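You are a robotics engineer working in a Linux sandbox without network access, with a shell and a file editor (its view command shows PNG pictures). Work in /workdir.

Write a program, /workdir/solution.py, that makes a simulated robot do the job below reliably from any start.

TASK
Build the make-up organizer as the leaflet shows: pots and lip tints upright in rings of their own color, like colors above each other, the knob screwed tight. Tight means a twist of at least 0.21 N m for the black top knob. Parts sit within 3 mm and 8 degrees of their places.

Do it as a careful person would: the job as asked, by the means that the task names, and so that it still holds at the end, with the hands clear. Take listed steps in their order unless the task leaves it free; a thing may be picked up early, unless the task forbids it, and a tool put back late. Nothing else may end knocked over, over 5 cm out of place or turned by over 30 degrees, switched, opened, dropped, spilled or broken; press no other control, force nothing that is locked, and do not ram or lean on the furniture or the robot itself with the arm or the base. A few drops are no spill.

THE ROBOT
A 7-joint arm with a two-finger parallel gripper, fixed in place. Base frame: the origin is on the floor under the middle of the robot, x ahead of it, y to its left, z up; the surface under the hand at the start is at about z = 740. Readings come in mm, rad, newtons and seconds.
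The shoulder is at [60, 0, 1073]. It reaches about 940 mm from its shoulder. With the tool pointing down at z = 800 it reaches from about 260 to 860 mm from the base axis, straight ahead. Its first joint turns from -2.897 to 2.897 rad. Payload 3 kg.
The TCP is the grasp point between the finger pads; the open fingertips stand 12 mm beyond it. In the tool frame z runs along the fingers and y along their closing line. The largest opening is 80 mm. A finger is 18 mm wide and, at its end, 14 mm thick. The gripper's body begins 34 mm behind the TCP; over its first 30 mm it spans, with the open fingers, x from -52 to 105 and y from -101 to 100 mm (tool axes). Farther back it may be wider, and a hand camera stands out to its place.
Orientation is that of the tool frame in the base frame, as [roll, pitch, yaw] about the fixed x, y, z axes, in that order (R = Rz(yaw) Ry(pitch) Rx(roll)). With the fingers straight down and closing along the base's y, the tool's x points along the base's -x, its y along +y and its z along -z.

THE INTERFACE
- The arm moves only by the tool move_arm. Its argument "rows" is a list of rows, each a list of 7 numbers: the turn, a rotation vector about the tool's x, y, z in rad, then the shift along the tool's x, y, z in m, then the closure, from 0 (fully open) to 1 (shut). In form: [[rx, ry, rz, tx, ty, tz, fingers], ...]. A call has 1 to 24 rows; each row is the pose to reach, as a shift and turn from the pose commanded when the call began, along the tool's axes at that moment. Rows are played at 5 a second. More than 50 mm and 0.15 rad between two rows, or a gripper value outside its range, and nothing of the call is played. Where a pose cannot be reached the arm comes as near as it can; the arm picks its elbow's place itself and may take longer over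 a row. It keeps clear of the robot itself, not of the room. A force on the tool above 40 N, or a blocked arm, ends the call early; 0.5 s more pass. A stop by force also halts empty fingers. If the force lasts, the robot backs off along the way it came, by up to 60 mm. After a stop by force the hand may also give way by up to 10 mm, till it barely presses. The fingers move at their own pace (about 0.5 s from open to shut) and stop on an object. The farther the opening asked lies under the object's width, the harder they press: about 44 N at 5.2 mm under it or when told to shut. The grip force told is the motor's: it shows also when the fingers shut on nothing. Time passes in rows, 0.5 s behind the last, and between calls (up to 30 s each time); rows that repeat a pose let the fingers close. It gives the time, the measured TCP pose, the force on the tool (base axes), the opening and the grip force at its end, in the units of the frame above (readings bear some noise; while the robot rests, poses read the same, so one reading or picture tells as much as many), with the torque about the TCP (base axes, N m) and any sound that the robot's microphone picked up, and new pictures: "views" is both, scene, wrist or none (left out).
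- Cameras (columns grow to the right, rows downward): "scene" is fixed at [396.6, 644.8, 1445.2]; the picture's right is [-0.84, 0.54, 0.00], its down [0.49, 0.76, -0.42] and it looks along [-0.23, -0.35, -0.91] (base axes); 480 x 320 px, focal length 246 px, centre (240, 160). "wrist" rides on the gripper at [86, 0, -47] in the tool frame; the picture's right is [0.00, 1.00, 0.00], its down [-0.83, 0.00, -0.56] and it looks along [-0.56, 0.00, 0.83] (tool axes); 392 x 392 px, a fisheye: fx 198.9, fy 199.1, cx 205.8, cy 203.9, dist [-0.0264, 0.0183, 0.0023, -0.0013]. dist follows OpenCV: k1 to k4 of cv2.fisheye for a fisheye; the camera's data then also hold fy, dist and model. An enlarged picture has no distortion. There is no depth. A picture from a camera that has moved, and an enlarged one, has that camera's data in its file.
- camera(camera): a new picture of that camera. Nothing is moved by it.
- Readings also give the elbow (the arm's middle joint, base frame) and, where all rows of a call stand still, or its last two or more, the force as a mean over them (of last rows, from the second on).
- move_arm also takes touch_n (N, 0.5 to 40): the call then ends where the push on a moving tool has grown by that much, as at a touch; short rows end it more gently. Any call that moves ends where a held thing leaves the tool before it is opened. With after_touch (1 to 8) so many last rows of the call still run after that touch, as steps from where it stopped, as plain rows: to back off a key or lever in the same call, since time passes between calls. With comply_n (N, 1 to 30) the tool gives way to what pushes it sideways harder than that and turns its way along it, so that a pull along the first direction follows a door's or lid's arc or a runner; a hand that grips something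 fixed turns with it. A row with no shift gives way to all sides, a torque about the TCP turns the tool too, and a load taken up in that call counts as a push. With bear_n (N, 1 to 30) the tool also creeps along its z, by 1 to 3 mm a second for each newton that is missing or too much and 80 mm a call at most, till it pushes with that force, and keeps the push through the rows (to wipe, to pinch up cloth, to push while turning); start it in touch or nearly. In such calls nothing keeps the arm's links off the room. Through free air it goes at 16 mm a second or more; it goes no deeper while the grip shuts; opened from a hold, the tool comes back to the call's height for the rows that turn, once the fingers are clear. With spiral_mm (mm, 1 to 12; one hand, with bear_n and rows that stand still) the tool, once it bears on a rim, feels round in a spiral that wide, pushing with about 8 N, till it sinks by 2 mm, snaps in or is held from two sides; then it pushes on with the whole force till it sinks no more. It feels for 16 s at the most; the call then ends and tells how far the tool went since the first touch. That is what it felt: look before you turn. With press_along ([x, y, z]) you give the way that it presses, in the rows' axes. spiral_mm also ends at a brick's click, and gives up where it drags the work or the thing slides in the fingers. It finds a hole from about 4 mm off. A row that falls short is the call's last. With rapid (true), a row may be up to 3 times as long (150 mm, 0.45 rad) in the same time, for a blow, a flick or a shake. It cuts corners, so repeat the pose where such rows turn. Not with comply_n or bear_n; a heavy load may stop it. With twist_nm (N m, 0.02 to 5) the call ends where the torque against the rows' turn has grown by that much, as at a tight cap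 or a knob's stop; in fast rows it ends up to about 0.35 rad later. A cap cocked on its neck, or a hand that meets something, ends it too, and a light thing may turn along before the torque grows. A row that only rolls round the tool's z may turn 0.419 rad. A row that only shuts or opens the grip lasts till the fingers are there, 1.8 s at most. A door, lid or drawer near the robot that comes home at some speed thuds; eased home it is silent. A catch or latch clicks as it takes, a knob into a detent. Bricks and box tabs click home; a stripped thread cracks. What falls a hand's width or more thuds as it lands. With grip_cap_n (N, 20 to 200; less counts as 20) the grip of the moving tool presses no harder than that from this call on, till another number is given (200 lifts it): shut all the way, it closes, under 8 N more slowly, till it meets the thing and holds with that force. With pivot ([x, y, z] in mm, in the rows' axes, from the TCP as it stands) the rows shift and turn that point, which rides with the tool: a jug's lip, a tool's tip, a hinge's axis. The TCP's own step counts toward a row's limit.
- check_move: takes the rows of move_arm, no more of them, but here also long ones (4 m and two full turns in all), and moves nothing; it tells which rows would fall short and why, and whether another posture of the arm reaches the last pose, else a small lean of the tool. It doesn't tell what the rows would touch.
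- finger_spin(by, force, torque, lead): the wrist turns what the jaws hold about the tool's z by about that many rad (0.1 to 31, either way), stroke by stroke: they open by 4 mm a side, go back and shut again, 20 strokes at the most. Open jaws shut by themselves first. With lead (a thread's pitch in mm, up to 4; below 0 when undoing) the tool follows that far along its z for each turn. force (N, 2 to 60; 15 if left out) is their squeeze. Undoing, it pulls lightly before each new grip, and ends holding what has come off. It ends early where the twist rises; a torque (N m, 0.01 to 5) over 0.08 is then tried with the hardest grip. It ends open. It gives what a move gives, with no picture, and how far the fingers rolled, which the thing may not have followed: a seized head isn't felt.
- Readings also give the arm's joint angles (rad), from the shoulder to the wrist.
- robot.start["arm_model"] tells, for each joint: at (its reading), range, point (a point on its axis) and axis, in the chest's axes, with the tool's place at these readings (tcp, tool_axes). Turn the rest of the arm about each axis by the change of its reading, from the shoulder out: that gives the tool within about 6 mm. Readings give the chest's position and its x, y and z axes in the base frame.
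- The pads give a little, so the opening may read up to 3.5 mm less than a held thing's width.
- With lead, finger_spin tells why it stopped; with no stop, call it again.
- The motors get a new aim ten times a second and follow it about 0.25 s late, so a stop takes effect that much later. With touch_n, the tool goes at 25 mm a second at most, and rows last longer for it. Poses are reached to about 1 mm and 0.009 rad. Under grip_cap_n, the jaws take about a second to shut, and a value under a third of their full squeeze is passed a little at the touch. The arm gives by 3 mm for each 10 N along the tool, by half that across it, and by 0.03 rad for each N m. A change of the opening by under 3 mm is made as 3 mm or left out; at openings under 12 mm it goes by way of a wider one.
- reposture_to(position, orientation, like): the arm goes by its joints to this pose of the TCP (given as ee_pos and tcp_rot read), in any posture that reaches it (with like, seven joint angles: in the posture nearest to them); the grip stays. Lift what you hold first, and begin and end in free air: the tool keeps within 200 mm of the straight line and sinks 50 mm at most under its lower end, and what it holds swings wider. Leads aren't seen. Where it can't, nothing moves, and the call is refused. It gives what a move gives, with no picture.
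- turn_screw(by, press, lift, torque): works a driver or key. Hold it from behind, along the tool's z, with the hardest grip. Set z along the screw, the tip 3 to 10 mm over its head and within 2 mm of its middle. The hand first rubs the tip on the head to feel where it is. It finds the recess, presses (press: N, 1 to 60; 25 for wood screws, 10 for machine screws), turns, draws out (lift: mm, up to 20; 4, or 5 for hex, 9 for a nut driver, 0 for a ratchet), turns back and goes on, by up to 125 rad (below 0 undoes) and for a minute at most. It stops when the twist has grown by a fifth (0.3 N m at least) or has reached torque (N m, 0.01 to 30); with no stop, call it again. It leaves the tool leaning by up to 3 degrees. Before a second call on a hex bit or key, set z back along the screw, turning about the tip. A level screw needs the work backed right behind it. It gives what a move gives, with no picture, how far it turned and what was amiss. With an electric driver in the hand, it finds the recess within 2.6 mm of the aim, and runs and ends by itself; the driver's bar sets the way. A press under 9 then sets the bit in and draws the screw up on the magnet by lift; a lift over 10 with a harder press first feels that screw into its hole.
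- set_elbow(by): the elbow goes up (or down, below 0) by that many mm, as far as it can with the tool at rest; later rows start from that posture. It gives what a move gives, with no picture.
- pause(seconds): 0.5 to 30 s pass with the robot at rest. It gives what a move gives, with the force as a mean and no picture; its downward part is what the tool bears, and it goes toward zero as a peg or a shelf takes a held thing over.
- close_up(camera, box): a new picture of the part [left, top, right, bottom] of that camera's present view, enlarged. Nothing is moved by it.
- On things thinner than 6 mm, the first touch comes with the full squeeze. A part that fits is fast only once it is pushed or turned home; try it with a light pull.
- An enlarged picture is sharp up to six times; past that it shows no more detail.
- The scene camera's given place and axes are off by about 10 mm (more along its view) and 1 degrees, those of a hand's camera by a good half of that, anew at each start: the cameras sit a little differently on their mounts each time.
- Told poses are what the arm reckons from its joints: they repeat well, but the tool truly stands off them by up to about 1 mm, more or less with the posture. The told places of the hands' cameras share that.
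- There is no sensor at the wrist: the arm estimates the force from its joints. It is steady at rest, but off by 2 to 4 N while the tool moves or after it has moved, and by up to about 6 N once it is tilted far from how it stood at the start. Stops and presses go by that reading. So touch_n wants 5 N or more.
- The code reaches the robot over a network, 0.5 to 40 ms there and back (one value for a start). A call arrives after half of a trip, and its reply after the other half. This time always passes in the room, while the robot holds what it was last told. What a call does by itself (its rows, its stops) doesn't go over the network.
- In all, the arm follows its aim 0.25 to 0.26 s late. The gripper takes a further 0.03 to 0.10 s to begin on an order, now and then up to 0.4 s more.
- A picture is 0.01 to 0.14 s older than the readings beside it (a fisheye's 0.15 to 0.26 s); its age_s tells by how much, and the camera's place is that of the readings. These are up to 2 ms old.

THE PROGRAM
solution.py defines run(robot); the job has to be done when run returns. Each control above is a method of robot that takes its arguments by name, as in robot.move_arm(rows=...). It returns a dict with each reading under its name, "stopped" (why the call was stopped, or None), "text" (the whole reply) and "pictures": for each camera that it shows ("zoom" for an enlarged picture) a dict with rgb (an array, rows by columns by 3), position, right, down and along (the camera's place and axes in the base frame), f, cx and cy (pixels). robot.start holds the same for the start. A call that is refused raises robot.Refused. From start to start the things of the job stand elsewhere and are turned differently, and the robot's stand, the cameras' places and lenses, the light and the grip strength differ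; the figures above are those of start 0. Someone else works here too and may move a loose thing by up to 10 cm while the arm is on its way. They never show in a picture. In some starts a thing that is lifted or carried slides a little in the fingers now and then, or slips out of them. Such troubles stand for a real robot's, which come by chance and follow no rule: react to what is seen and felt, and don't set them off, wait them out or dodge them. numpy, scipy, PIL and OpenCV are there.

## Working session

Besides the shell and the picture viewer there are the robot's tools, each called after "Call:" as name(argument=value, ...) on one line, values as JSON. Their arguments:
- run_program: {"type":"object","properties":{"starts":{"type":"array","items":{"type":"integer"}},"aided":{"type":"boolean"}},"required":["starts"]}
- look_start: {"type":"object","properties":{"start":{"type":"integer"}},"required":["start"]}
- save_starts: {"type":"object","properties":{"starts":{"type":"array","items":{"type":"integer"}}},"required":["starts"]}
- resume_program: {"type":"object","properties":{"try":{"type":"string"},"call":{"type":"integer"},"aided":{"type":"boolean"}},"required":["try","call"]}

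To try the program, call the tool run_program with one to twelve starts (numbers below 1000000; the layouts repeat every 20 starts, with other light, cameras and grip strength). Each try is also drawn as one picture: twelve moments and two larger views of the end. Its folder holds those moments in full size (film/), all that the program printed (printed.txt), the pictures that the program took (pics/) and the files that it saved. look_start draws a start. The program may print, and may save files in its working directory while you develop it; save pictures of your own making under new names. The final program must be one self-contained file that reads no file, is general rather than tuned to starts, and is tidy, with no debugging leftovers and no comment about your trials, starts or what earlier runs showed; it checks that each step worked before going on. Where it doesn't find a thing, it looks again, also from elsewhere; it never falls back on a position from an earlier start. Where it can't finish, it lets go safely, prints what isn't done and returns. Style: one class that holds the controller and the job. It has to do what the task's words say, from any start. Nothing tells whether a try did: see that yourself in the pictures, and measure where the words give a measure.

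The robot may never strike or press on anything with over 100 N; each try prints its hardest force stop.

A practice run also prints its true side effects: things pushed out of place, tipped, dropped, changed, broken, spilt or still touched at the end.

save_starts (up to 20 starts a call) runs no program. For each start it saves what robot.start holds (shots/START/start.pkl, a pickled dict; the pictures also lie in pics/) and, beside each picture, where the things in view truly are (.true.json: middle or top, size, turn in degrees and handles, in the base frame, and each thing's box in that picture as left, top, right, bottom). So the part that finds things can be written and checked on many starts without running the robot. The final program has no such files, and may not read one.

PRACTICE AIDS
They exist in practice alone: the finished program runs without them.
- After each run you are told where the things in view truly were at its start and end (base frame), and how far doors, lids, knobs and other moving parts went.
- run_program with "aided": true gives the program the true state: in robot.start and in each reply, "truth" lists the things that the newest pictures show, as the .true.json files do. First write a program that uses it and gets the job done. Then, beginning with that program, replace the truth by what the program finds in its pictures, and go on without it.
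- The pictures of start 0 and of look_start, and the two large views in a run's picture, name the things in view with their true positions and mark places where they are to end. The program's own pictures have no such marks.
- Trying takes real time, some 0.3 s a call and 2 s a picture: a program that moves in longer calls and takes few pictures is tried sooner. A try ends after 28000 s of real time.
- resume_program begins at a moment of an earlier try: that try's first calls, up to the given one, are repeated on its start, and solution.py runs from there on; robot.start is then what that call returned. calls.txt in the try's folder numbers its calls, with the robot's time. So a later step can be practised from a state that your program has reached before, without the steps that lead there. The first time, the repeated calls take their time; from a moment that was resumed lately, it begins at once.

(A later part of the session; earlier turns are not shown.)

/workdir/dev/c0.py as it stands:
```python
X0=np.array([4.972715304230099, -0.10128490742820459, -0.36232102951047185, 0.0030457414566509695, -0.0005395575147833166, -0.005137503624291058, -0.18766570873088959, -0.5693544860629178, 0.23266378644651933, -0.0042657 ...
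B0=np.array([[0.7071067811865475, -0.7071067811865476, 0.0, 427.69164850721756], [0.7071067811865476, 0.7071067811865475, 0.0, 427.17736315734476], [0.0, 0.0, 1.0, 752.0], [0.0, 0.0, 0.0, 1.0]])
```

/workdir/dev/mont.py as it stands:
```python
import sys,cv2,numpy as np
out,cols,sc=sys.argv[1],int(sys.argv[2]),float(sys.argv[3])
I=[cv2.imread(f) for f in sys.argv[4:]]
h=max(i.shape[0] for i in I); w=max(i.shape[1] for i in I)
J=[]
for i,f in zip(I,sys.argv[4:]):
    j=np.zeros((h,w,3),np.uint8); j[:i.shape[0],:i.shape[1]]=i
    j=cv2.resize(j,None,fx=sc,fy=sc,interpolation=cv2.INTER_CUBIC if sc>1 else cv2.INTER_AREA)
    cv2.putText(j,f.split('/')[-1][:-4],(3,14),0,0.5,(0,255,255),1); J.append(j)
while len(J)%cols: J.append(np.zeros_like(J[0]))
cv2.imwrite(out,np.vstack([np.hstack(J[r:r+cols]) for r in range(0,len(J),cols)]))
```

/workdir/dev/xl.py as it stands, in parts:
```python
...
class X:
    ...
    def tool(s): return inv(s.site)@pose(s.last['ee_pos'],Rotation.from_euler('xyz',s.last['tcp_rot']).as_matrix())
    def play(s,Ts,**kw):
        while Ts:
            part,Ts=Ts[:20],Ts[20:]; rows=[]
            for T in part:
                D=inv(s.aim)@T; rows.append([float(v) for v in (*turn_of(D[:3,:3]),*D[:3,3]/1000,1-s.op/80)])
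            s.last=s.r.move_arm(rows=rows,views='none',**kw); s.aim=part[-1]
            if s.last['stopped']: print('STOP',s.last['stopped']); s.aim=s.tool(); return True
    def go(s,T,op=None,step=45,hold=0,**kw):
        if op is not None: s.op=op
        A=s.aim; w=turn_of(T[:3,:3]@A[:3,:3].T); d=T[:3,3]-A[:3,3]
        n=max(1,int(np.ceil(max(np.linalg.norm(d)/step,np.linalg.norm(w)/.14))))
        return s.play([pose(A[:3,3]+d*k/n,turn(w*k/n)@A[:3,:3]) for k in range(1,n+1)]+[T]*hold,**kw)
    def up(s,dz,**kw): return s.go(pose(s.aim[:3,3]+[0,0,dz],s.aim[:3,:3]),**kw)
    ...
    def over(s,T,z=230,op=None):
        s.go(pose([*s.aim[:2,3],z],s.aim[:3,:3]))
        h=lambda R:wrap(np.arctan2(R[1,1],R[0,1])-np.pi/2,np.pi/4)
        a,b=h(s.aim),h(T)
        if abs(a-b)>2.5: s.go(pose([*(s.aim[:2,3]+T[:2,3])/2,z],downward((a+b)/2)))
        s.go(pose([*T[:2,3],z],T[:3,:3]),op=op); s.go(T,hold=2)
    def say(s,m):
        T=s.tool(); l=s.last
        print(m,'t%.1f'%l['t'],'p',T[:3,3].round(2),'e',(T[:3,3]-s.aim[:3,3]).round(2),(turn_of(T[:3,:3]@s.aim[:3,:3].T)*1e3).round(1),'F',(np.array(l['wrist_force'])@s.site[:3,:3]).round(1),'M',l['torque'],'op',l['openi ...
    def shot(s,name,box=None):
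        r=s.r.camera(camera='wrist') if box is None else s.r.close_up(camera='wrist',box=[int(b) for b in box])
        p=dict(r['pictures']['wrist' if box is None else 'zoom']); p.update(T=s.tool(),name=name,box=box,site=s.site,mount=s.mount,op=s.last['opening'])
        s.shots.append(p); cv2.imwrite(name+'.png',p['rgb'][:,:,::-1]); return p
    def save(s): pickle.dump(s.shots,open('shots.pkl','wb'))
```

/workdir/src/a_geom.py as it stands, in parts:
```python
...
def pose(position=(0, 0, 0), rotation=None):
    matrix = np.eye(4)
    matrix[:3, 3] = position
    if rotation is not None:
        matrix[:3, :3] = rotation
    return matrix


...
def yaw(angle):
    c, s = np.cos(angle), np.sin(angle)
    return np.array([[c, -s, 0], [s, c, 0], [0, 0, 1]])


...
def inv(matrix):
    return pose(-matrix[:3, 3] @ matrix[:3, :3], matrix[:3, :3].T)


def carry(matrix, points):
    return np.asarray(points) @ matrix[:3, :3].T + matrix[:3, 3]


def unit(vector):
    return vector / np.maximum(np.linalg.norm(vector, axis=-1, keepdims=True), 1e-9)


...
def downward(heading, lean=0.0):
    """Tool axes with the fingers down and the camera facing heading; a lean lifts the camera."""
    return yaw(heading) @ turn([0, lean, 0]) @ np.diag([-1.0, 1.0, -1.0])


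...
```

View /workdir/tmp/a.png

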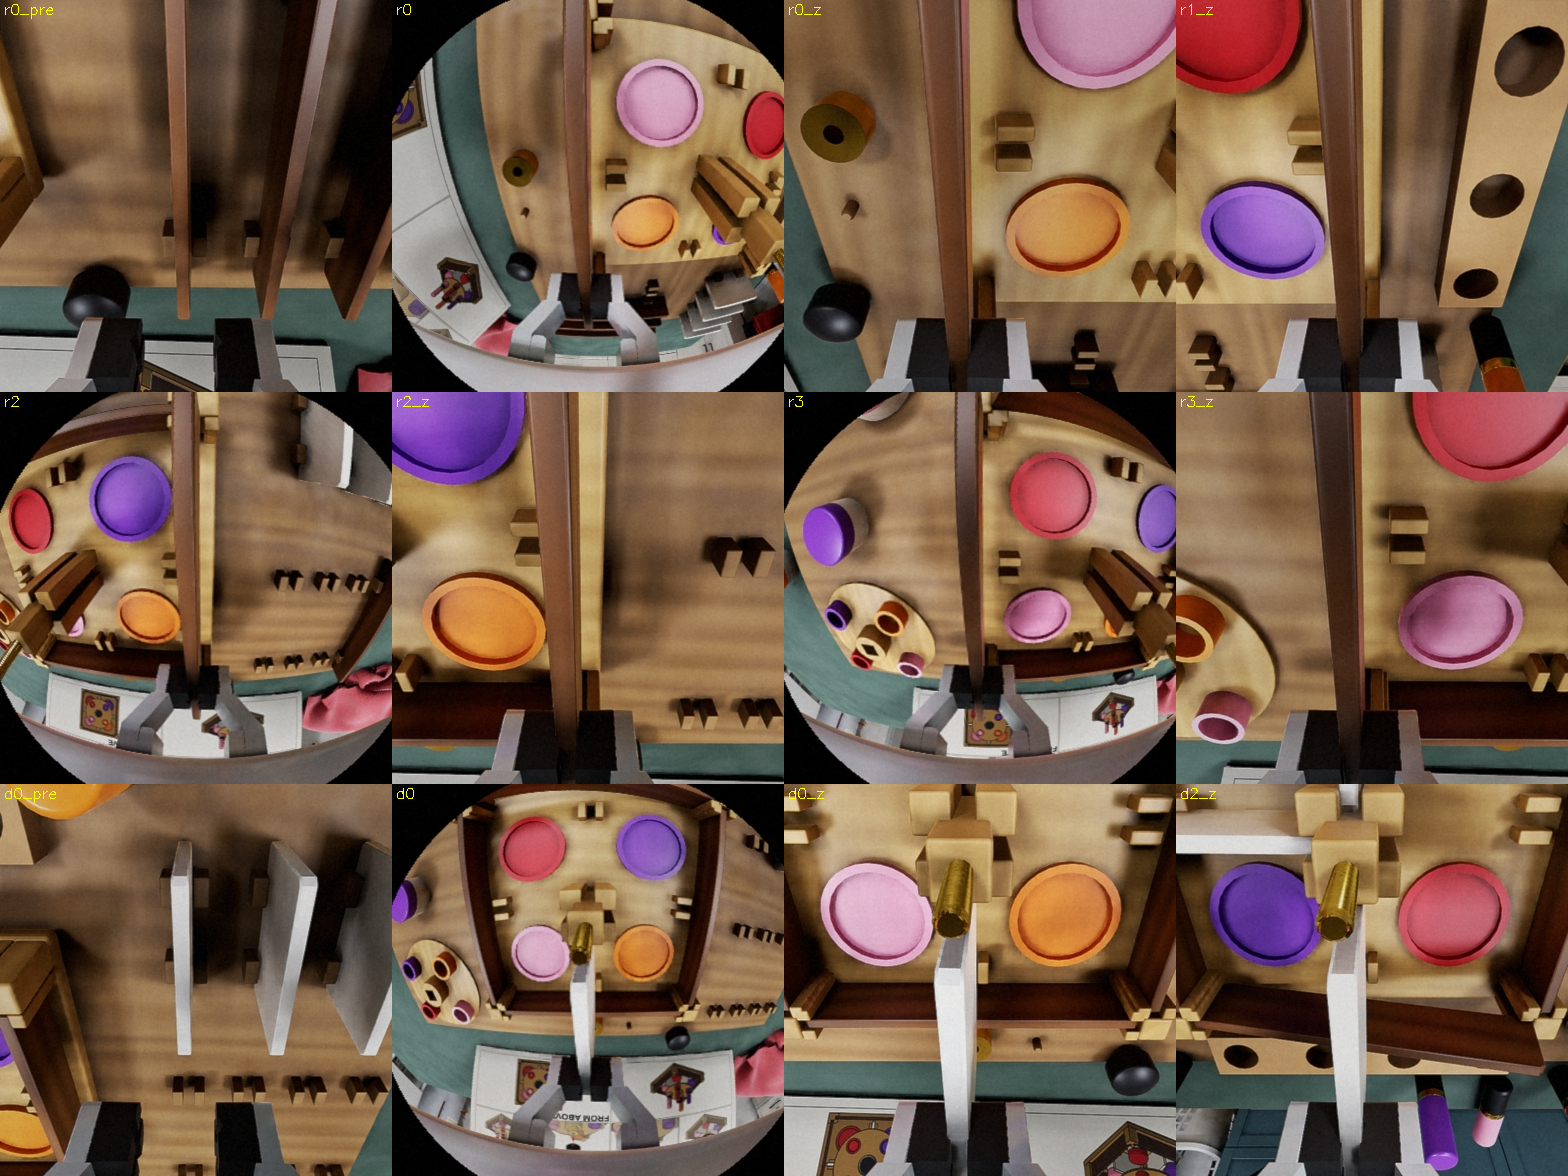

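```bash
cd /workdir && cat dev/c0.py | head -1 && cat > dev/x2.py <<'E'
def run(robot):
    a=X(robot,X0,B0); H=np.pi/2; t=14; Z=[110,110,300,300]; Z2=[150,200,260,310]
    a.op=14
    a.go(pose([60,60,170],downward(0)),hold=2); a.say('s'); A=a.aim.copy()
    for d in (.3,.6,.9,.6,.3,0,-.3):
        a.go(pose(A[:3,3]+[0,d,0],A[:3,:3]),hold=1); a.say('y%.1f'%d)
    for d in (.002,.004,.006,.004,.002,0):
        a.go(pose(A[:3,3],yaw(d)@A[:3,:3]),hold=1); a.say('w%.3f'%d)
    for n,p,c,h0 in (('red',(-137.4,-318.2,3),(-1,-1),0),('pink',(-117.6,-143.7,15.5),(1,-1),H*1.5),('orange',(-.9,-308.1,3),(1,1),0),('purple',(-30.1,-180.7,15.5),(-1,1),H)):
        a.over(pose(np.array(p)+[0,0,17+50],downward(h0,-.14)),z=190,op=54); a.shot(n+'_pre',Z)
        a.up(-50,hold=1,touch_n=8); a.go(a.aim,op=0,hold=2); a.say('grip'); a.up(45,step=15)
        h=np.arctan2(-c[1],-c[0]); a.over(pose([42.4*c[0],42.4*c[1],t+33+9],downward(h,-.14)),z=190); a.say('hover'); a.shot(n); a.shot(n+'_z',Z)
        a.up(-11,step=3,touch_n=8,hold=1); a.say('in'); a.go(a.aim,op=47,hold=1); a.say('open'); a.up(80)
    # tier: purple ring is at (-,-) in start 0
    a.over(pose([82.3,-188.9,22+50],downward(0)),z=190,op=46); a.shot('tier_pre'); a.shot('tier_pre_z',Z)
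    a.up(-50,hold=1,touch_n=8); a.go(a.aim,op=0,hold=2); a.say('grip'); a.up(45,step=15); a.shot('tier_up')
    a.over(pose([0,0,88+22+3],downward(-H)),z=190); a.say('hover'); a.shot('tier'); a.shot('tier_z',Z)
    a.up(-26,step=3,touch_n=8,hold=1); a.say('in'); a.go(a.aim,op=42,hold=1); a.say('open'); a.up(70,hold=1);  a.shot('tier_on'); a.shot('tier_on_z',Z)
    a.over(pose([128.3,.4,15+50],downward(H/2)),z=190,op=36); a.shot('collar_pre',Z)
    a.up(-50,hold=1,touch_n=8); a.go(a.aim,op=0,hold=2); a.say('grip'); a.up(45,step=15); a.shot('collar_up',Z2)
    a.over(pose([0,0,114+15+3],downward(0)),z=190); a.say('hover'); a.shot('collar',Z); a.shot('collar_z',Z2)
    a.up(-31,step=3,touch_n=8,hold=1); a.say('in'); a.go(a.aim,op=32,hold=1); a.say('open'); a.up(50,hold=1);  a.shot('collar_on',Z)
    a.over(pose([151.8,100.5,18+50],downward(H/2)),z=190,op=50); a.shot('knob_pre',Z)
    a.up(-50,hold=1,touch_n=8); a.go(a.aim,op=0,hold=2); a.say('grip'); a.up(45,step=15); a.shot('knob_up',Z2)
    a.over(pose([0,0,114+18+4],downward(0)),z=190); a.say('hover'); a.shot('knob',Z); a.shot('knob_z',Z2)
    a.save()
E
cat src/a_geom.py dev/xl.py dev/c0.py dev/x2.py > solution.py; tail -3 runs/008_start0/calls.txt | cut -c1-200
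```

```text
X0=np.array([4.972715304230099, -0.10128490742820459, -0.36232102951047185, 0.0030457414566509695, -0.0005395575147833166, -0.005137503624291058, -0.18766570873088959, -0.5693544860629178, 0.23266378644651933, -0.004265771279424944, 0.0014354476870368123, 0.0036628791701644897])
120 162.6 s move_arm
121 164.1 s move_arm
122 165.2 s move_arm
```

Call:
resume_program(try="008_start0", call=122, aided=true)

```text
start 0: the program ran to its end; ended at 307 s after 123 calls; force stops 0; side effects: none; picture: runs/009_start0/film.png
truly, at the start (base frame, mm): long side rail middle [297.0, 651.0, 767.0], turned 45.0 degrees; white divider middle [187.0, 541.0, 775.0], turned 45.0 degrees; long side rail middle [322.0, 626.0, 767.0], turned 45.0 degrees; white divider middle [212.0, 516.0, 775.0], turned 45.0 degrees; long side rail middle [346.0, 601.0, 767.0], turned 45.0 degrees; white divider middle [237.0, 491.0, 775.0], turned 45.0 degrees; long side rail middle [371.0, 576.0, 767.0], turned 45.0 degrees; white divider middle [262.0, 467.0, 775.0], turned 45.0 degrees; red blush pot middle [557.0, 105.0, 756.0], turned 75.0 degrees; pink blush pot middle [447.0, 242.0, 768.0], turned -45.0 degrees; orange blush pot middle [646.0, 209.0, 756.0], turned -149.0 degrees; purple blush pot middle [535.0, 278.0, 768.0], turned 11.0 degrees; round upper tier middle [620.0, 352.0, 763.0], turned 45.0 degrees; brass collar middle [518.0, 518.0, 759.0], turned -127.0 degrees; red lip tint middle [404.0, 199.0, 775.0], turned 6.0 degrees; pink lip tint middle [345.0, 207.0, 749.0], turned -45.0 degrees
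truly, at the end (base frame, mm): long side rail middle [485.0, 369.0, 781.0], turned 45.0 degrees; white divider middle [457.0, 397.0, 789.0], turned -45.0 degrees; long side rail middle [370.0, 484.0, 781.0], turned 45.0 degrees; white divider middle [398.0, 398.0, 789.0], turned -135.0 degrees; long side rail middle [370.0, 370.0, 795.0], turned 134.0 degrees; white divider middle [398.0, 457.0, 789.0], turned 134.0 degrees; long side rail middle [485.0, 485.0, 781.0], turned 135.0 degrees; white divider middle [457.0, 457.0, 789.0], turned 44.0 degrees; red blush pot middle [428.0, 367.0, 782.0], turned 119.0 degrees; pink blush pot middle [487.0, 428.0, 782.0], turned -44.0 degrees; orange blush pot middle [429.0, 486.0, 782.0], turned 76.0 degrees; purple blush pot middle [535.0, 278.0, 768.0], turned 11.0 degrees; round upper tier middle [620.0, 352.0, 763.0], turned 45.0 degrees; brass collar middle [518.0, 518.0, 759.0], turned -127.0 degrees; red lip tint middle [404.0, 199.0, 775.0], turned 6.0 degrees; pink lip tint middle [345.0, 207.0, 749.0], turned -45.0 degrees
-1.8  2.4 -7.2] F [-1.5 -0.6  2.3] M [0.08, -0.15, 0.05] op 38.0 44.3 
STOP stopped in row 5: the force on the tool changed by as much as was asked; the commanded pose now lies on the row's line, as far along as the tool got
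in t239.4 p [43.43 42.78 49.11] e [0. 0. 0.] [0. 0. 0.] F [-2.5  0.3  2.6] M [0.2, -0.12, 0.16] op 38.0 44.1 
open t240.3 p [43.43 42.78 49.11] e [0. 0. 0.] [0. 0. 0.] F [-2.3 -0.4  2.1] M [0.16, -0.13, 0.16] op 47.0 0.0 
grip t246.7 p [ 31.29  11.13 151.46] e [ 61.39 191.83 118.96] [   4.1    2.8 2011. ] F [-1.3 -1.   1.8] M [0.18, -0.06, 0.2] op 0.0 34.2 
hover t250.8 p [ 26.19  11.28 253.96] e [ 68.59 -31.12 197.96] [  -16.2    -3.  -1953.9] F [-0.9 -1.8  2.2] M [0.35, 0.14, 0.14] op 0.0 34.2 
in t252.3 p [ 26.14  10.97 242.85] e [ 68.54 -31.43 197.85] [  -16.2    -3.  -1953.9] F [-0.1 -0.6  2.4] M [0.12, 0.06, 0.17] op 0.0 33.8 
open t253.6 p [ 26.21  10.48 242.95] e [ 68.61 -31.92 197.95] [  -16.2    -3.  -1953.9] F [-0.  -0.7  2.4] M [-0.1, -0.04, 0.0] op 46.7 0.1 
grip t260.0 p [-224.35  -16.45  388.48] e [-306.65  172.45  366.48] [  -17.6    -4.6 -1975.6] F [-0.4 -0.3  1.8] M [0.07, 0.15, 0.28] op 0.0 34.1 
hover t266.3 p [-88.92 -15.28 478.38] e [-88.92 -15.28 365.38] [  -22.7    -2.7 -1439.6] F [-1.7 -1.1 -0.7] M [0.19, 0.09, 0.07] op 0.0 33.5 
in t268.9 p [-88.6  -15.31 452.28] e [-88.6  -15.31 365.28] [-2.1300e+01 -1.0000e+00 -1.4397e+03] F [-2.3  1.4  0.7] M [0.08, -0.26, 0.07] op 0.0 33.6 
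open t270.0 p [-88.67 -15.24 452.28] e [-88.67 -15.24 365.28] [-2.1300e+01 -1.0000e+00 -1.4397e+03] F [-2.3  1.4  0.7] M [0.07, -0.28, 0.07] op 41.8 0.2 
grip t281.5 p [ -72.42 -143.77  381.95] e [-200.72 -144.17  366.95] [  -17.8    -1.8 -1438.8] F [-1.8 -1.8  1.4] M [0.21, 0.08, 0.17] op 0.0 33.8 
hover t286.8 p [-88.59 -14.73 497.68] e [-88.59 -14.73 365.68] [-2.0500e+01 -9.0000e-01 -1.4387e+03] F [-1.7 -1.7 -0.1] M [0.2, 0.03, 0.02] op 0.0 33.8 
in t289.7 p [-88.55 -15.3  466.18] e [-88.55 -15.3  365.18] [-2.0500e+01 -9.0000e-01 -1.4387e+03] F [-1.3  0.6  1.7] M [-0.04, -0.07, 0.15] op 0.0 34.2 
open t290.8 p [-88.55 -15.3  466.18] e [-88.55 -15.3  365.18] [-2.0500e+01 -9.0000e-01 -1.4387e+03] F [-1.3  0.6  1.7] M [-0.03, -0.06, 0.12] op 31.9 0.0 
grip t300.1 p [  29.64 -153.91  384.16] e [-122.16 -254.41  366.16] [  -21.9    -5.3 -1438.9] F [-0.9 -0.4  1.8] M [0.06, 0.14, 0.18] op 0.0 34.2 
hover t306.9 p [-88.31 -14.6  501.28] e [-88.31 -14.6  365.28] [  -20.3    -3.9 -1438.7] F [-1.1 -2.   0.1] M [0.27, 0.03, -0.03] op 0.0 34.2
```

```bash
cd /workdir && head -30 runs/009_start0/printed.txt | cut -c1-160; grep -n "" runs/009_start0/calls.txt | sed -n '55,85p' | tr '\n' ';'; ls runs/009_start0 | head -3
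```

```text
s t168.5 p [ 59.94  59.95 169.61] e [-0.06 -0.05 -0.39] [-3.3  5.6 -0.4] F [-2.6 -2.  -0.6] M [0.09, -0.05, 0.03] op 14.2 0.0 
y0.3 t169.4 p [ 59.94  59.95 169.61] e [-0.06 -0.35 -0.39] [-3.3  5.6 -0.4] F [-2.6 -1.8 -0.5] M [0.11, -0.07, 0.04] op 14.2 0.0 
y0.6 t170.4 p [ 59.94  59.95 169.61] e [-0.06 -0.65 -0.39] [-3.3  5.6 -0.4] F [-2.5 -1.9 -0.5] M [0.09, -0.04, 0.02] op 14.2 0.1 
y0.9 t171.3 p [ 59.94  59.95 169.61] e [-0.06 -0.95 -0.39] [-3.3  5.6 -0.4] F [-2.5 -1.9 -0.6] M [0.09, -0.07, 0.03] op 14.2 0.1 
y0.6 t172.2 p [ 59.94  59.95 169.61] e [-0.06 -0.65 -0.39] [-3.3  5.6 -0.4] F [-2.5 -1.9 -0.6] M [0.08, -0.05, 0.04] op 14.2 0.0 
y0.3 t173.1 p [ 59.94  59.95 169.61] e [-0.06 -0.35 -0.39] [-3.3  5.6 -0.4] F [-2.4 -1.8 -0.6] M [0.08, -0.06, 0.05] op 14.2 0.0 
y0.0 t174.0 p [ 59.94  59.95 169.61] e [-0.06 -0.05 -0.39] [-3.3  5.6 -0.4] F [-2.5 -1.9 -0.6] M [0.09, -0.06, 0.03] op 14.2 0.2 
y-0.3 t174.9 p [ 60.15  58.75 169.41] e [ 0.15 -0.95 -0.59] [-3.3  5.6 -0.4] F [-1.8 -1.4 -0.7] M [0.0, 0.03, 0.12] op 14.2 0.0 
w0.002 t175.8 p [ 59.73  59.88 169.61] e [-0.27 -0.12 -0.39] [-3.3  5.6 -2.4] F [-2.1 -1.2 -0.1] M [0.38, 0.08, -0.03] op 14.2 0.1 
w0.004 t176.7 p [ 59.8   59.81 169.61] e [-0.2  -0.19 -0.39] [-3.3  5.6 -4.4] F [-2.1 -1.2 -0.1] M [0.36, 0.08, -0.04] op 14.2 0.0 
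w0.006 t177.6 p [ 59.8   59.81 169.61] e [-0.2  -0.19 -0.39] [-3.3  5.5 -6.4] F [-2.1 -1.2 -0. ] M [0.37, 0.09, -0.06] op 14.2 0.1 
w0.004 t178.5 p [ 59.8   59.81 169.61] e [-0.2  -0.19 -0.39] [-3.3  5.6 -4.4] F [-2.1 -1.1 -0.1] M [0.35, 0.11, -0.05] op 14.2 0.0 
w0.002 t179.4 p [ 59.8   59.81 169.61] e [-0.2  -0.19 -0.39] [-3.3  5.6 -2.4] F [-2.1 -1.1 -0. ] M [0.36, 0.07, -0.04] op 14.2 0.1 
w0.000 t180.3 p [ 59.8   59.81 169.61] e [-0.2  -0.19 -0.39] [-3.3  5.6 -0.4] F [-2.1 -1.1 -0.1] M [0.38, 0.07, -0.04] op 14.2 0.0 
grip t190.6 p [-137.96 -318.69   21.21] e [-0.56 -0.49  1.21] [-1.3  3.6  0.8] F [-0.3 -2.1 -0.6] M [0.36, 0.26, 0.2] op 38.0 44.1 
hover t197.8 p [-42.67 -42.57  56.02] e [-0.27 -0.17  0.02] [-0.3  3.9 -3.8] F [-1.3  0.9 -0.9] M [0.13, -0.26, 0.0] op 38.0 44.0 
STOP stopped in row 5: the force on the tool changed by as much as was asked; the commanded pose now lies on the row's line, as far along as the tool got
in t199.4 p [-41.95 -42.54  48.43] e [0. 0. 0.] [0. 0. 0.] F [-1.8  0.9  0.1] M [0.06, -0.31, 0.14] op 38.0 44.1 
open t200.3 p [-41.31 -42.61  48.93] e [ 0.64 -0.08  0.5 ] [ 1.4  1.4 -1.7] F [ 1.8 -0.6  0.3] M [0.13, 0.15, 0.02] op 47.0 0.0 
grip t210.6 p [-117.46 -144.09   31.98] e [ 0.14 -0.39 -0.52] [ 4.7 -1.9 -3.7] F [-1.6  0.9  0.3] M [0.13, -0.17, -0.02] op 38.3 44.0 
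hover t216.3 p [ 42.19 -42.59  55.95] e [-0.21 -0.19 -0.05] [ 1.7 -1.8  5.6] F [-0.5 -0.8  0.3] M [-0.06, 0.0, 0.03] op 37.7 43.8 
STOP stopped in row 4: the force on the tool changed by as much as was asked; the commanded pose now lies on the row's line, as far along as the tool got
in t217.6 p [ 42.34 -42.3   52.55] e [0. 0. 0.] [0. 0. 0.] F [-1.1 -0.5  0.8] M [0.27, 0.03, 0.11] op 37.7 44.1 
open t218.7 p [ 42.34 -42.3   52.55] e [0. 0. 0.] [0. 0. 0.] F [-1.1 -0.4  1.1] M [0.29, 0.02, 0.12] op 47.6 0.1 
grip t230.0 p [  -2.44 -308.44   20.55] e [-1.54 -0.34  0.55] [ 1.7 -1.4 -3.8] F [-2.3 -1.6  0.4] M [0.19, -0.12, 0.1] op 38.0 44.2 
hover t237.7 p [43.07 42.68 56.21] e [0.67 0.28 0.21] [-1.8  2.4 -7.2] F [-1.5 -0.6  2.3] M [0.08, -0.15, 0.05] op 38.0 44.3 
STOP stopped in row 5: the force on the tool changed by as much as was asked; the commanded pose now lies on the row's line, as far along as the tool got
in t239.4 p [43.43 42.78 49.11] e [0. 0. 0.] [0. 0. 0.] F [-2.5  0.3  2.6] M [0.2, -0.12, 0.16] op 38.0 44.1 
open t240.3 p [43.43 42.78 49.11] e [0. 0. 0.] [0. 0. 0.] F [-2.3 -0.4  2.1] M [0.16, -0.13, 0.16] op 47.0 0.0 
grip t246.7 p [ 31.29  11.13 151.46] e [ 61.39 191.83 118.96] [   4.1    2.8 2011. ] F [-1.3 -1.   1.8] M [0.18, -0.06, 0.2] op 0.0 34.2 
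55:55 73.8 s move_arm;56:56 73.8 s camera;57:57 73.8 s close_up;58:58 76.3 s move_arm;59:59 77.4 s move_arm;60:60 78.5 s move_arm;61:61 79.4 s move_arm;62:62 81.1 s move_arm;63:63 82.5 s move_arm;64:64 82.5 s close_up;65:65 85.0 s move_arm;66:66 86.3 s move_arm;67:67 87.6 s move_arm;68:68 88.7 s move_arm;69:69 90.2 s move_arm;70:70 91.5 s move_arm;71:71 91.5 s camera;72:72 91.5 s close_up;73:73 94.7 s move_arm;74:74 96.0 s move_arm;75:75 97.1 s move_arm;76:76 97.8 s move_arm;77:77 99.5 s move_arm;78:78 100.8 s move_arm;79:79 100.8 s close_up;80:80 103.3 s move_arm;81:81 104.6 s move_arm;82:82 105.9 s move_arm;83:83 107.0 s move_arm;84:84 110.0 s move_arm;85:85 111.3 s move_arm;calls.txt
collar.png
collar_on.png
```

```bash
cd /workdir && grep -n "24[0-9]\.[0-9] s" runs/009_start0/calls.txt | head -4; python3 - <<'E'
s=open('dev/x2.py').read()
a=s.index("    a.op=14"); b=s.index("    for n,p,c,h0")
s=s[:a]+"    a.op=47; a.go(pose([0,0,190],downward(2.5,0)))\n"+s[b:]
s=s.replace("(('red',(-137.4,-318.2,3),(-1,-1),0),('pink',(-117.6,-143.7,15.5),(1,-1),H*1.5),('orange',(-.9,-308.1,3),(1,1),0),('purple',(-30.1,-180.7,15.5),(-1,1),H))","(('purple',(-30.1,-180.7,15.5),(-1,1),H),)")
s=s.replace("a.go(pose([0,0,190],downward(2.5,0)))","a.up(60); a.go(pose([40,40,190],downward(2.5,0)))")
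open('dev/x2.py','w').write(s)
s=open('dev/xl.py').read()
s=s.replace("print('STOP',s.last['stopped']); s.aim=s.tool(); return True","""
                print('STOP',s.last['stopped'][:30]); T=s.tool(); k=int(s.last['stopped'].split('row ')[1].split(':')[0])-1
                d=unit(part[-1][:3,3]-A[:3,3]); s.aim=pose(A[:3,3]+d*((T[:3,3]-A[:3,3])@d),part[min(k,len(part)-1)][:3,:3]); return True""").replace("rows=[]\n","rows=[]; A=s.aim\n")
s=s.replace("s.aim=part[-1]\n","s.aim=part[-1]\n            if not s.last['stopped'] and np.linalg.norm(s.tool()[:3,3]-s.aim[:3,3])>8: print(s.last['text']); raise SystemExit\n")
open('dev/xl.py','w').write(s)
E
cat src/a_geom.py dev/xl.py dev/c0.py dev/x2.py > solution.py
```

```text
180:180 240.3 s move_arm
181:181 241.2 s move_arm
182:182 242.1 s move_arm
183:183 243.5 s move_arm
```

Call:
resume_program(try="009_start0", call=181, aided=true)

```text
start 0: the program ran to its end; ended at 248 s after 4 calls; force stops 0; side effects: none; picture: runs/010_start0/film.png
truly, at the start (base frame, mm): long side rail middle [297.0, 651.0, 767.0], turned 45.0 degrees; white divider middle [187.0, 541.0, 775.0], turned 45.0 degrees; long side rail middle [322.0, 626.0, 767.0], turned 45.0 degrees; white divider middle [212.0, 516.0, 775.0], turned 45.0 degrees; long side rail middle [346.0, 601.0, 767.0], turned 45.0 degrees; white divider middle [237.0, 491.0, 775.0], turned 45.0 degrees; long side rail middle [371.0, 576.0, 767.0], turned 45.0 degrees; white divider middle [262.0, 467.0, 775.0], turned 45.0 degrees; red blush pot middle [557.0, 105.0, 756.0], turned 75.0 degrees; pink blush pot middle [447.0, 242.0, 768.0], turned -45.0 degrees; orange blush pot middle [646.0, 209.0, 756.0], turned -149.0 degrees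; purple blush pot middle [535.0, 278.0, 768.0], turned 11.0 degrees; round upper tier middle [620.0, 352.0, 763.0], turned 45.0 degrees; brass collar middle [518.0, 518.0, 759.0], turned -127.0 degrees; red lip tint middle [404.0, 199.0, 775.0], turned 6.0 degrees; pink lip tint middle [345.0, 207.0, 749.0], turned -45.0 degrees
truly, at the end (base frame, mm): long side rail middle [485.0, 369.0, 781.0], turned 45.0 degrees; white divider middle [457.0, 397.0, 789.0], turned -45.0 degrees; long side rail middle [370.0, 484.0, 781.0], turned 45.0 degrees; white divider middle [398.0, 398.0, 789.0], turned -135.0 degrees; long side rail middle [370.0, 370.0, 795.0], turned 134.0 degrees; white divider middle [398.0, 457.0, 789.0], turned 134.0 degrees; long side rail middle [485.0, 485.0, 781.0], turned 135.0 degrees; white divider middle [457.0, 457.0, 789.0], turned 44.0 degrees; red blush pot middle [428.0, 367.0, 782.0], turned 119.0 degrees; pink blush pot middle [487.0, 427.0, 782.0], turned -45.0 degrees; orange blush pot middle [429.0, 486.0, 782.0], turned 76.0 degrees; purple blush pot middle [535.0, 278.0, 768.0], turned 11.0 degrees; round upper tier middle [620.0, 352.0, 763.0], turned 45.0 degrees; brass collar middle [518.0, 518.0, 759.0], turned -127.0 degrees; red lip tint middle [404.0, 199.0, 775.0], turned 6.0 degrees; pink lip tint middle [345.0, 207.0, 749.0], turned -45.0 degrees
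t: 248.0
ee_pos: [428.7, 486.7, 942.0]
tcp_rot: [3.126, 0.119, 1.285]
wrist_force: [-2.2, -1.1, 0.8]
torque: [0.02, -0.23, 0.19]
opening: 53.9
finger_force: 0.0
joint angles: [1.979, 1.714, -1.838, 1.763, 1.548, 1.902, 2.07]
elbow: [7.9, 321.9, 1049.8]
out of reach, approached as far as the arm can: row 1 (row 1: joint 2, 7 at its end (1 is at the shoulder); short by 32.0 mm and 0.122 rad)
joints allow a turn about the tool's z of: [0.0, -5.76]
chest position: [0.1, 0.0, 1072.8]
chest axes: [[1.0, 0.0, 0.0], [0.0, 1.0, 0.0], [0.0, 0.0, 1.0]]
```

```bash
cd /workdir && sed -i 's/downward(2.5,0)))/downward(-1.2,0))); print(a.last["joint angles"])/' dev/x2.py && sed -i "s/a.say('hover'); a.shot('tier')/print(a.last['joint angles']); a.say('hover'); a.shot('tier')/" dev/x2.py && cat src/a_geom.py dev/xl.py dev/c0.py dev/x2.py > solution.py && head -8 dev/x2.py | cut -c1-200
```

```text
def run(robot):
    a=X(robot,X0,B0); H=np.pi/2; t=14; Z=[110,110,300,300]; Z2=[150,200,260,310]
    a.op=47; a.up(60); a.go(pose([40,40,190],downward(-1.2,0))); print(a.last["joint angles"])
    for n,p,c,h0 in (('purple',(-30.1,-180.7,15.5),(-1,1),H),):
        a.over(pose(np.array(p)+[0,0,17+50],downward(h0,-.14)),z=190,op=54); a.shot(n+'_pre',Z)
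        a.up(-50,hold=1,touch_n=8); a.go(a.aim,op=0,hold=2); a.say('grip'); a.up(45,step=15)
        h=np.arctan2(-c[1],-c[0]); a.over(pose([42.4*c[0],42.4*c[1],t+33+9],downward(h,-.14)),z=190); a.say('hover'); a.shot(n); a.shot(n+'_z',Z)
        a.up(-11,step=3,touch_n=8,hold=1); a.say('in'); a.go(a.aim,op=47,hold=1); a.say('open'); a.up(80)
```

Call:
resume_program(try="009_start0", call=181, aided=true)

```text
start 0: the program ran to its end; ended at 321 s after 67 calls; force stops 0; side effects: mo knob is still touched; picture: runs/011_start0/film.png
truly, at the start (base frame, mm): long side rail middle [297.0, 651.0, 767.0], turned 45.0 degrees; white divider middle [187.0, 541.0, 775.0], turned 45.0 degrees; long side rail middle [322.0, 626.0, 767.0], turned 45.0 degrees; white divider middle [212.0, 516.0, 775.0], turned 45.0 degrees; long side rail middle [346.0, 601.0, 767.0], turned 45.0 degrees; white divider middle [237.0, 491.0, 775.0], turned 45.0 degrees; long side rail middle [371.0, 576.0, 767.0], turned 45.0 degrees; white divider middle [262.0, 467.0, 775.0], turned 45.0 degrees; red blush pot middle [557.0, 105.0, 756.0], turned 75.0 degrees; pink blush pot middle [447.0, 242.0, 768.0], turned -45.0 degrees; orange blush pot middle [646.0, 209.0, 756.0], turned -149.0 degrees; purple blush pot middle [535.0, 278.0, 768.0], turned 11.0 degrees; round upper tier middle [620.0, 352.0, 763.0], turned 45.0 degrees; brass collar middle [518.0, 518.0, 759.0], turned -127.0 degrees; red lip tint middle [404.0, 199.0, 775.0], turned 6.0 degrees; pink lip tint middle [345.0, 207.0, 749.0], turned -45.0 degrees
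truly, at the end (base frame, mm): long side rail middle [485.0, 369.0, 781.0], turned 45.0 degrees; white divider middle [457.0, 397.0, 789.0], turned -45.0 degrees; long side rail middle [370.0, 484.0, 781.0], turned 45.0 degrees; white divider middle [398.0, 398.0, 789.0], turned -135.0 degrees; long side rail middle [370.0, 370.0, 795.0], turned 134.0 degrees; white divider middle [398.0, 457.0, 789.0], turned 134.0 degrees; long side rail middle [485.0, 485.0, 781.0], turned 135.0 degrees; white divider middle [457.0, 457.0, 789.0], turned 44.0 degrees; red blush pot middle [428.0, 367.0, 782.0], turned 119.0 degrees; pink blush pot middle [487.0, 427.0, 782.0], turned -45.0 degrees; orange blush pot middle [429.0, 486.0, 782.0], turned 76.0 degrees; purple blush pot middle [369.0, 426.0, 782.0], turned -124.0 degrees; round upper tier middle [428.0, 427.0, 829.0], turned -45.0 degrees; brass collar middle [498.0, 525.0, 759.0], turned -5.0 degrees; red lip tint middle [404.0, 199.0, 775.0], turned 6.0 degrees; pink lip tint middle [345.0, 207.0, 749.0], turned -45.0 degrees
[1.834, 0.569, -1.004, 1.946, 0.583, 0.956, 0.955]
grip t257.0 p [ -31.05 -180.75   32.65] e [-0.95 -0.05  0.15] [0.3 2.1 2.2] F [-3.6 -0.8  0.6] M [0.3, -0.28, 0.05] op 38.3 43.8 
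hover t264.8 p [-42.92  42.15  56.09] e [-0.52 -0.25  0.09] [-2.5  3.9  1.7] F [-0.6 -0.4 -1.1] M [0.13, -0.04, 0.06] op 38.3 44.0 
STOP stopped in row 5: the force on
in t266.5 p [-42.7   42.39  47.39] e [-0.3  -0.01  0.  ] [0.3 2.5 1.2] F [-0.3  1.3  1.4] M [-0.03, 0.1, 0.21] op 38.3 44.1 
open t267.6 p [-42.7   42.39  47.39] e [-0.3  -0.01  0.  ] [0.3 2.5 1.2] F [0.1 0.6 0.5] M [-0.05, 0.11, 0.18] op 47.3 0.2 
grip t276.7 p [  82.15 -189.25   21.48] e [-0.15 -0.35 -0.52] [-1.3  0.5  3.5] F [-0.2  2.   1.1] M [-0.25, -0.06, 0.02] op 33.1 43.9 
[1.67, 0.524, -0.81, 2.142, 0.579, 0.714, 1.246]
hover t283.1 p [  0.33  -0.19 112.87] e [ 0.33 -0.19 -0.13] [-0.7  2.1  5.1] F [-0.6  0.5 -1.1] M [0.05, 0.05, 0.09] op 33.1 44.3 
STOP stopped in row 10: the force o
in t285.8 p [-1.300e-01 -1.000e-02  8.767e+01] e [-0.13 -0.01  0.  ] [-0.8  2.1  7.1] F [-1.7 -2.5  1.6] M [0.15, 0.09, 0.18] op 32.8 44.0 
open t286.9 p [-1.300e-01 -1.000e-02  8.767e+01] e [-0.13 -0.01  0.  ] [-0.8  2.1  7.1] F [-2.1 -2.3  1.2] M [0.16, 0.1, 0.18] op 41.8 0.0 
grip t298.2 p [128.04   0.61  14.65] e [-0.26  0.21 -0.35] [-3.2  3.8  5.1] F [-0.6  1.  -0.4] M [-0.03, -0.02, 0.0] op 20.9 44.3 
STOP stopped in row 3: the held thi
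hover t303.6 p [-5.5000e-01  2.0000e-02  1.3267e+02] e [-0.55  0.02  0.67] [-6.3  4.5  3.6] F [-2.2  0.1  0.8] M [0.16, -0.17, -0.04] op 0.0 33.5 
STOP stopped in row 5: the force on
in t305.2 p [ -0.75   0.4  125.67] e [-0.75  0.4   0.  ] [-6.3  4.5  3.6] F [-1.6 -1.8  1.9] M [0.17, 0.13, 0.12] op 0.0 33.9 
open t306.3 p [ -0.82   0.33 125.67] e [-0.82  0.33 -0.  ] [-6.3  4.5  3.6] F [-1.6 -1.8  1.5] M [0.2, 0.13, 0.08] op 31.9 0.1 
grip t315.4 p [150.04 100.79  16.81] e [-1.76  0.29 -1.19] [-1.   3.2  3.1] F [-0.6 -2.3 -0.1] M [0.23, 0.04, 0.1] op 28.7 43.2 
hover t320.6 p [ -0.41   0.43 135.67] e [-0.41  0.43 -0.33] [-3.3  5.5  2.6] F [-1.3  0.1  0.9] M [0.01, 0.05, 0.06] op 28.4 43.9
```

```bash
cd /workdir && R=runs/011_start0; python3 dev/mont.py tmp/a.png 4 1.0 runs/009_start0/{red_pre,red_z}.png $R/{purple,purple_z,tier_pre_z,tier,tier_z,tier_on_z,collar_pre,collar_up,collar,collar_on,knob_pre,knob_up,knob,knob_z}.png
```

```text
(no output)
```

View /workdir/tmp/a.png

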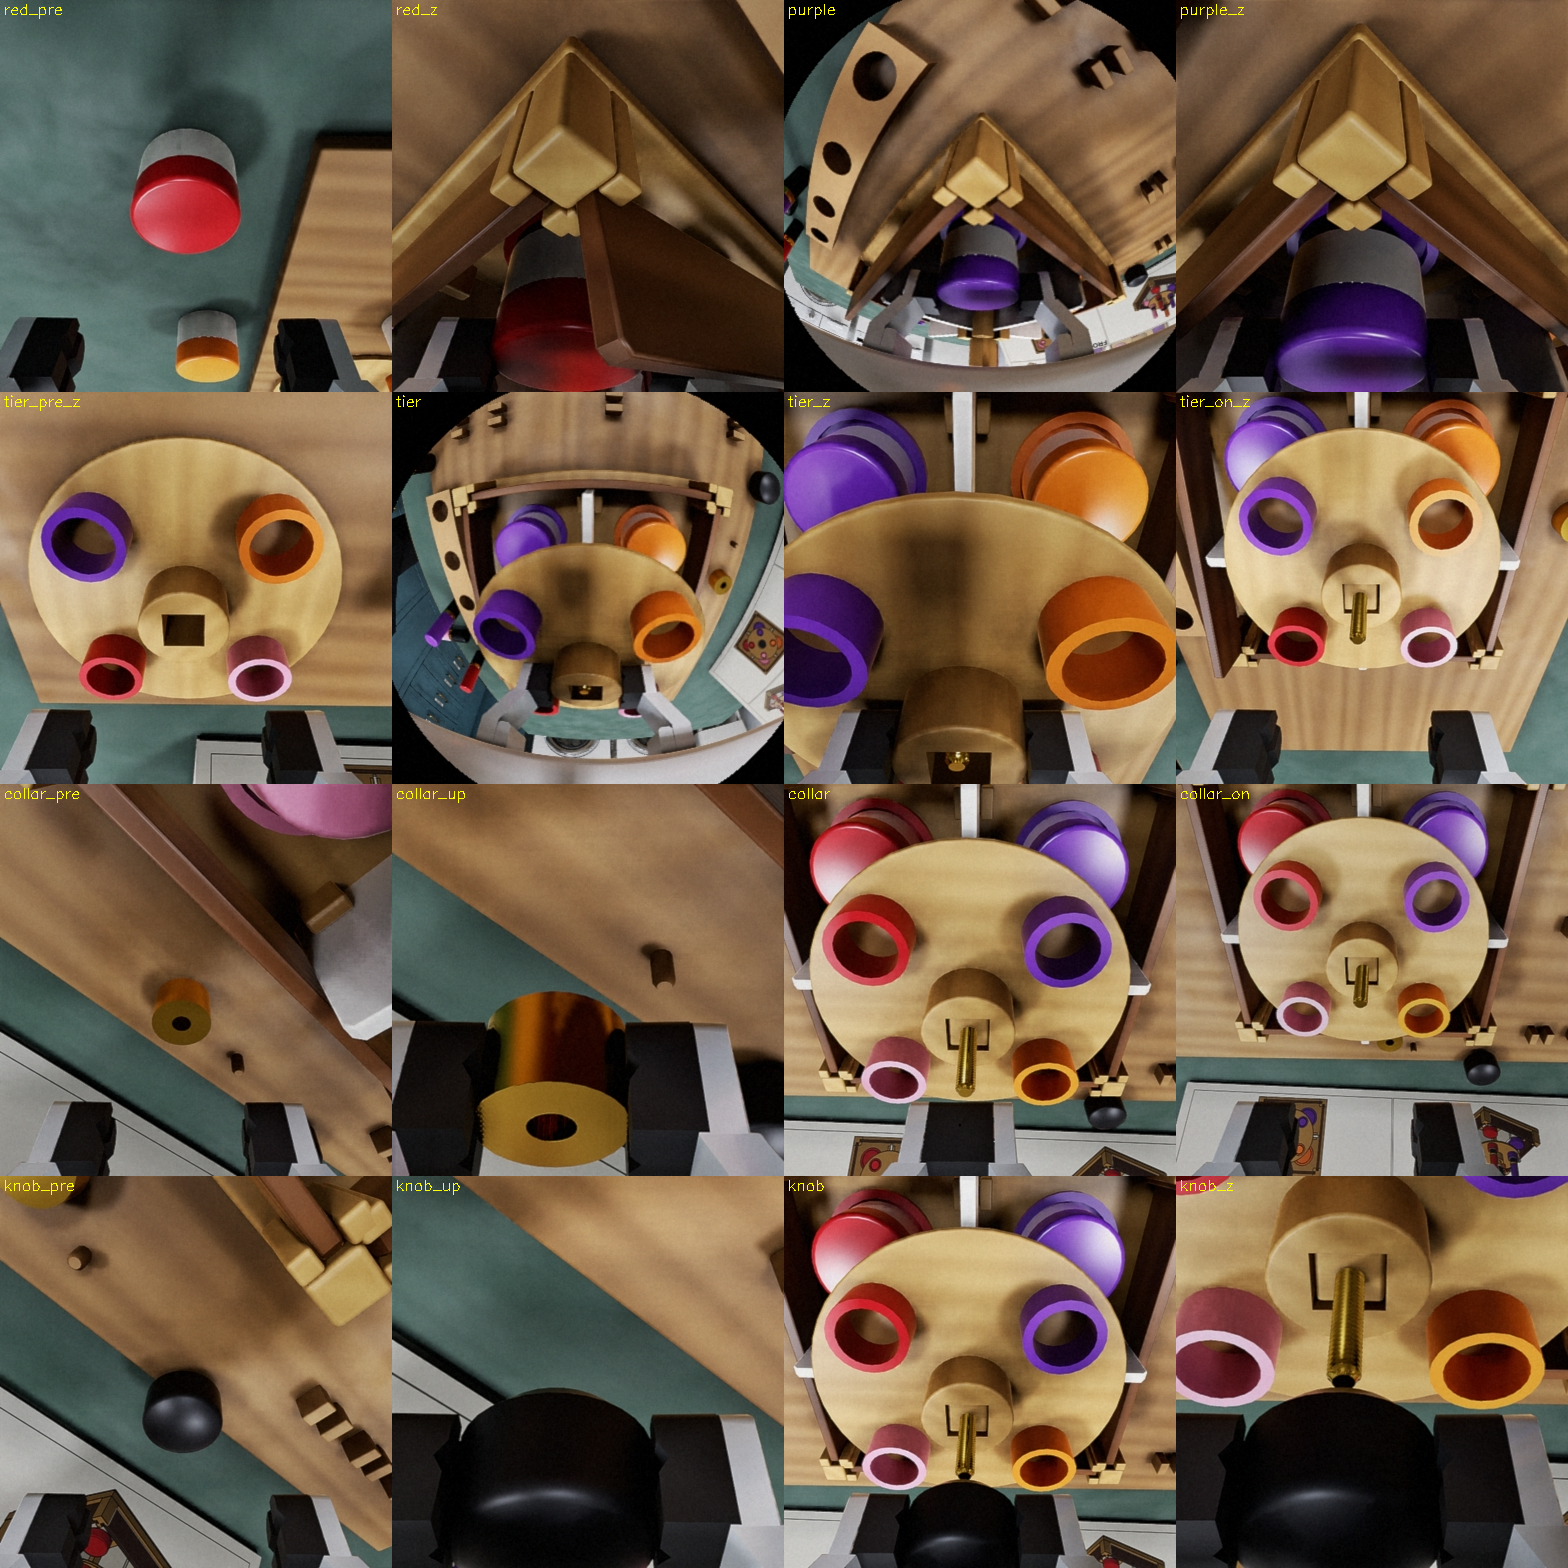

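```bash
cd /workdir && grep -n "29[5-9]\.[0-9] s\|30[0-9]\.[0-9] s" runs/011_start0/calls.txt | tr '\n' ';'; cat > dev/x3.py <<'E'
def run(robot):
    a=X(robot,X0,B0); H=np.pi/2; t=14; Z=[110,110,300,300]; Z2=[150,200,260,310]
    p=carry(inv(a.site),[498,525,759]); print(p)
    a.over(pose([p[0],p[1],15+50],downward(H)),z=190,op=32); a.shot('collar_pre',Z)
    a.up(-50,hold=1,touch_n=8); a.go(a.aim,op=0,hold=2); a.say('grip'); a.up(45,step=15); a.shot('collar_up',Z2)
    a.over(pose([0,0,114+15+3],downward(0)),z=190); a.say('hover'); a.shot('collar',Z); a.shot('collar_z',Z2)
    a.up(-31,step=3,touch_n=8,hold=1); a.say('in'); a.go(a.aim,op=32,hold=1); a.say('open'); a.up(50,hold=1);  a.shot('collar_on',Z)
    a.over(pose([151.8,100.5,18+50],downward(H/2)),z=190,op=50)
    a.up(-50,hold=1,touch_n=8); a.go(a.aim,op=0,hold=2); a.say('grip'); a.up(45,step=15)
    a.over(pose([0,0,114+18+4],downward(0)),z=190); a.say('hover'); a.shot('knob',Z); a.shot('knob_z',Z2)
    a.up(-14,step=2,touch_n=6,hold=1); a.say('in'); a.shot('knob_in',Z2)
    for k in range(3):
        a.last=robot.finger_spin(by=12,force=20,torque=.3,lead=1.0); print(a.last['text']); a.aim=a.tool(); a.say('spun'); a.shot('spun%d'%k,[130,150,280,300])
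    a.save()
E
cat src/a_geom.py dev/xl.py dev/c0.py dev/x3.py > solution.py
```

```text
223:223 296.9 s move_arm;224:224 298.2 s move_arm;225:225 299.3 s move_arm;226:226 299.3 s close_up;227:227 300.5 s move_arm;228:228 302.3 s move_arm;229:229 303.6 s move_arm;230:230 303.6 s close_up;231:231 303.6 s close_up;232:232 305.2 s move_arm;233:233 306.3 s move_arm;234:234 307.4 s move_arm;235:235 307.4 s close_up;236:236 308.1 s move_arm;237:237 309.8 s move_arm;
```

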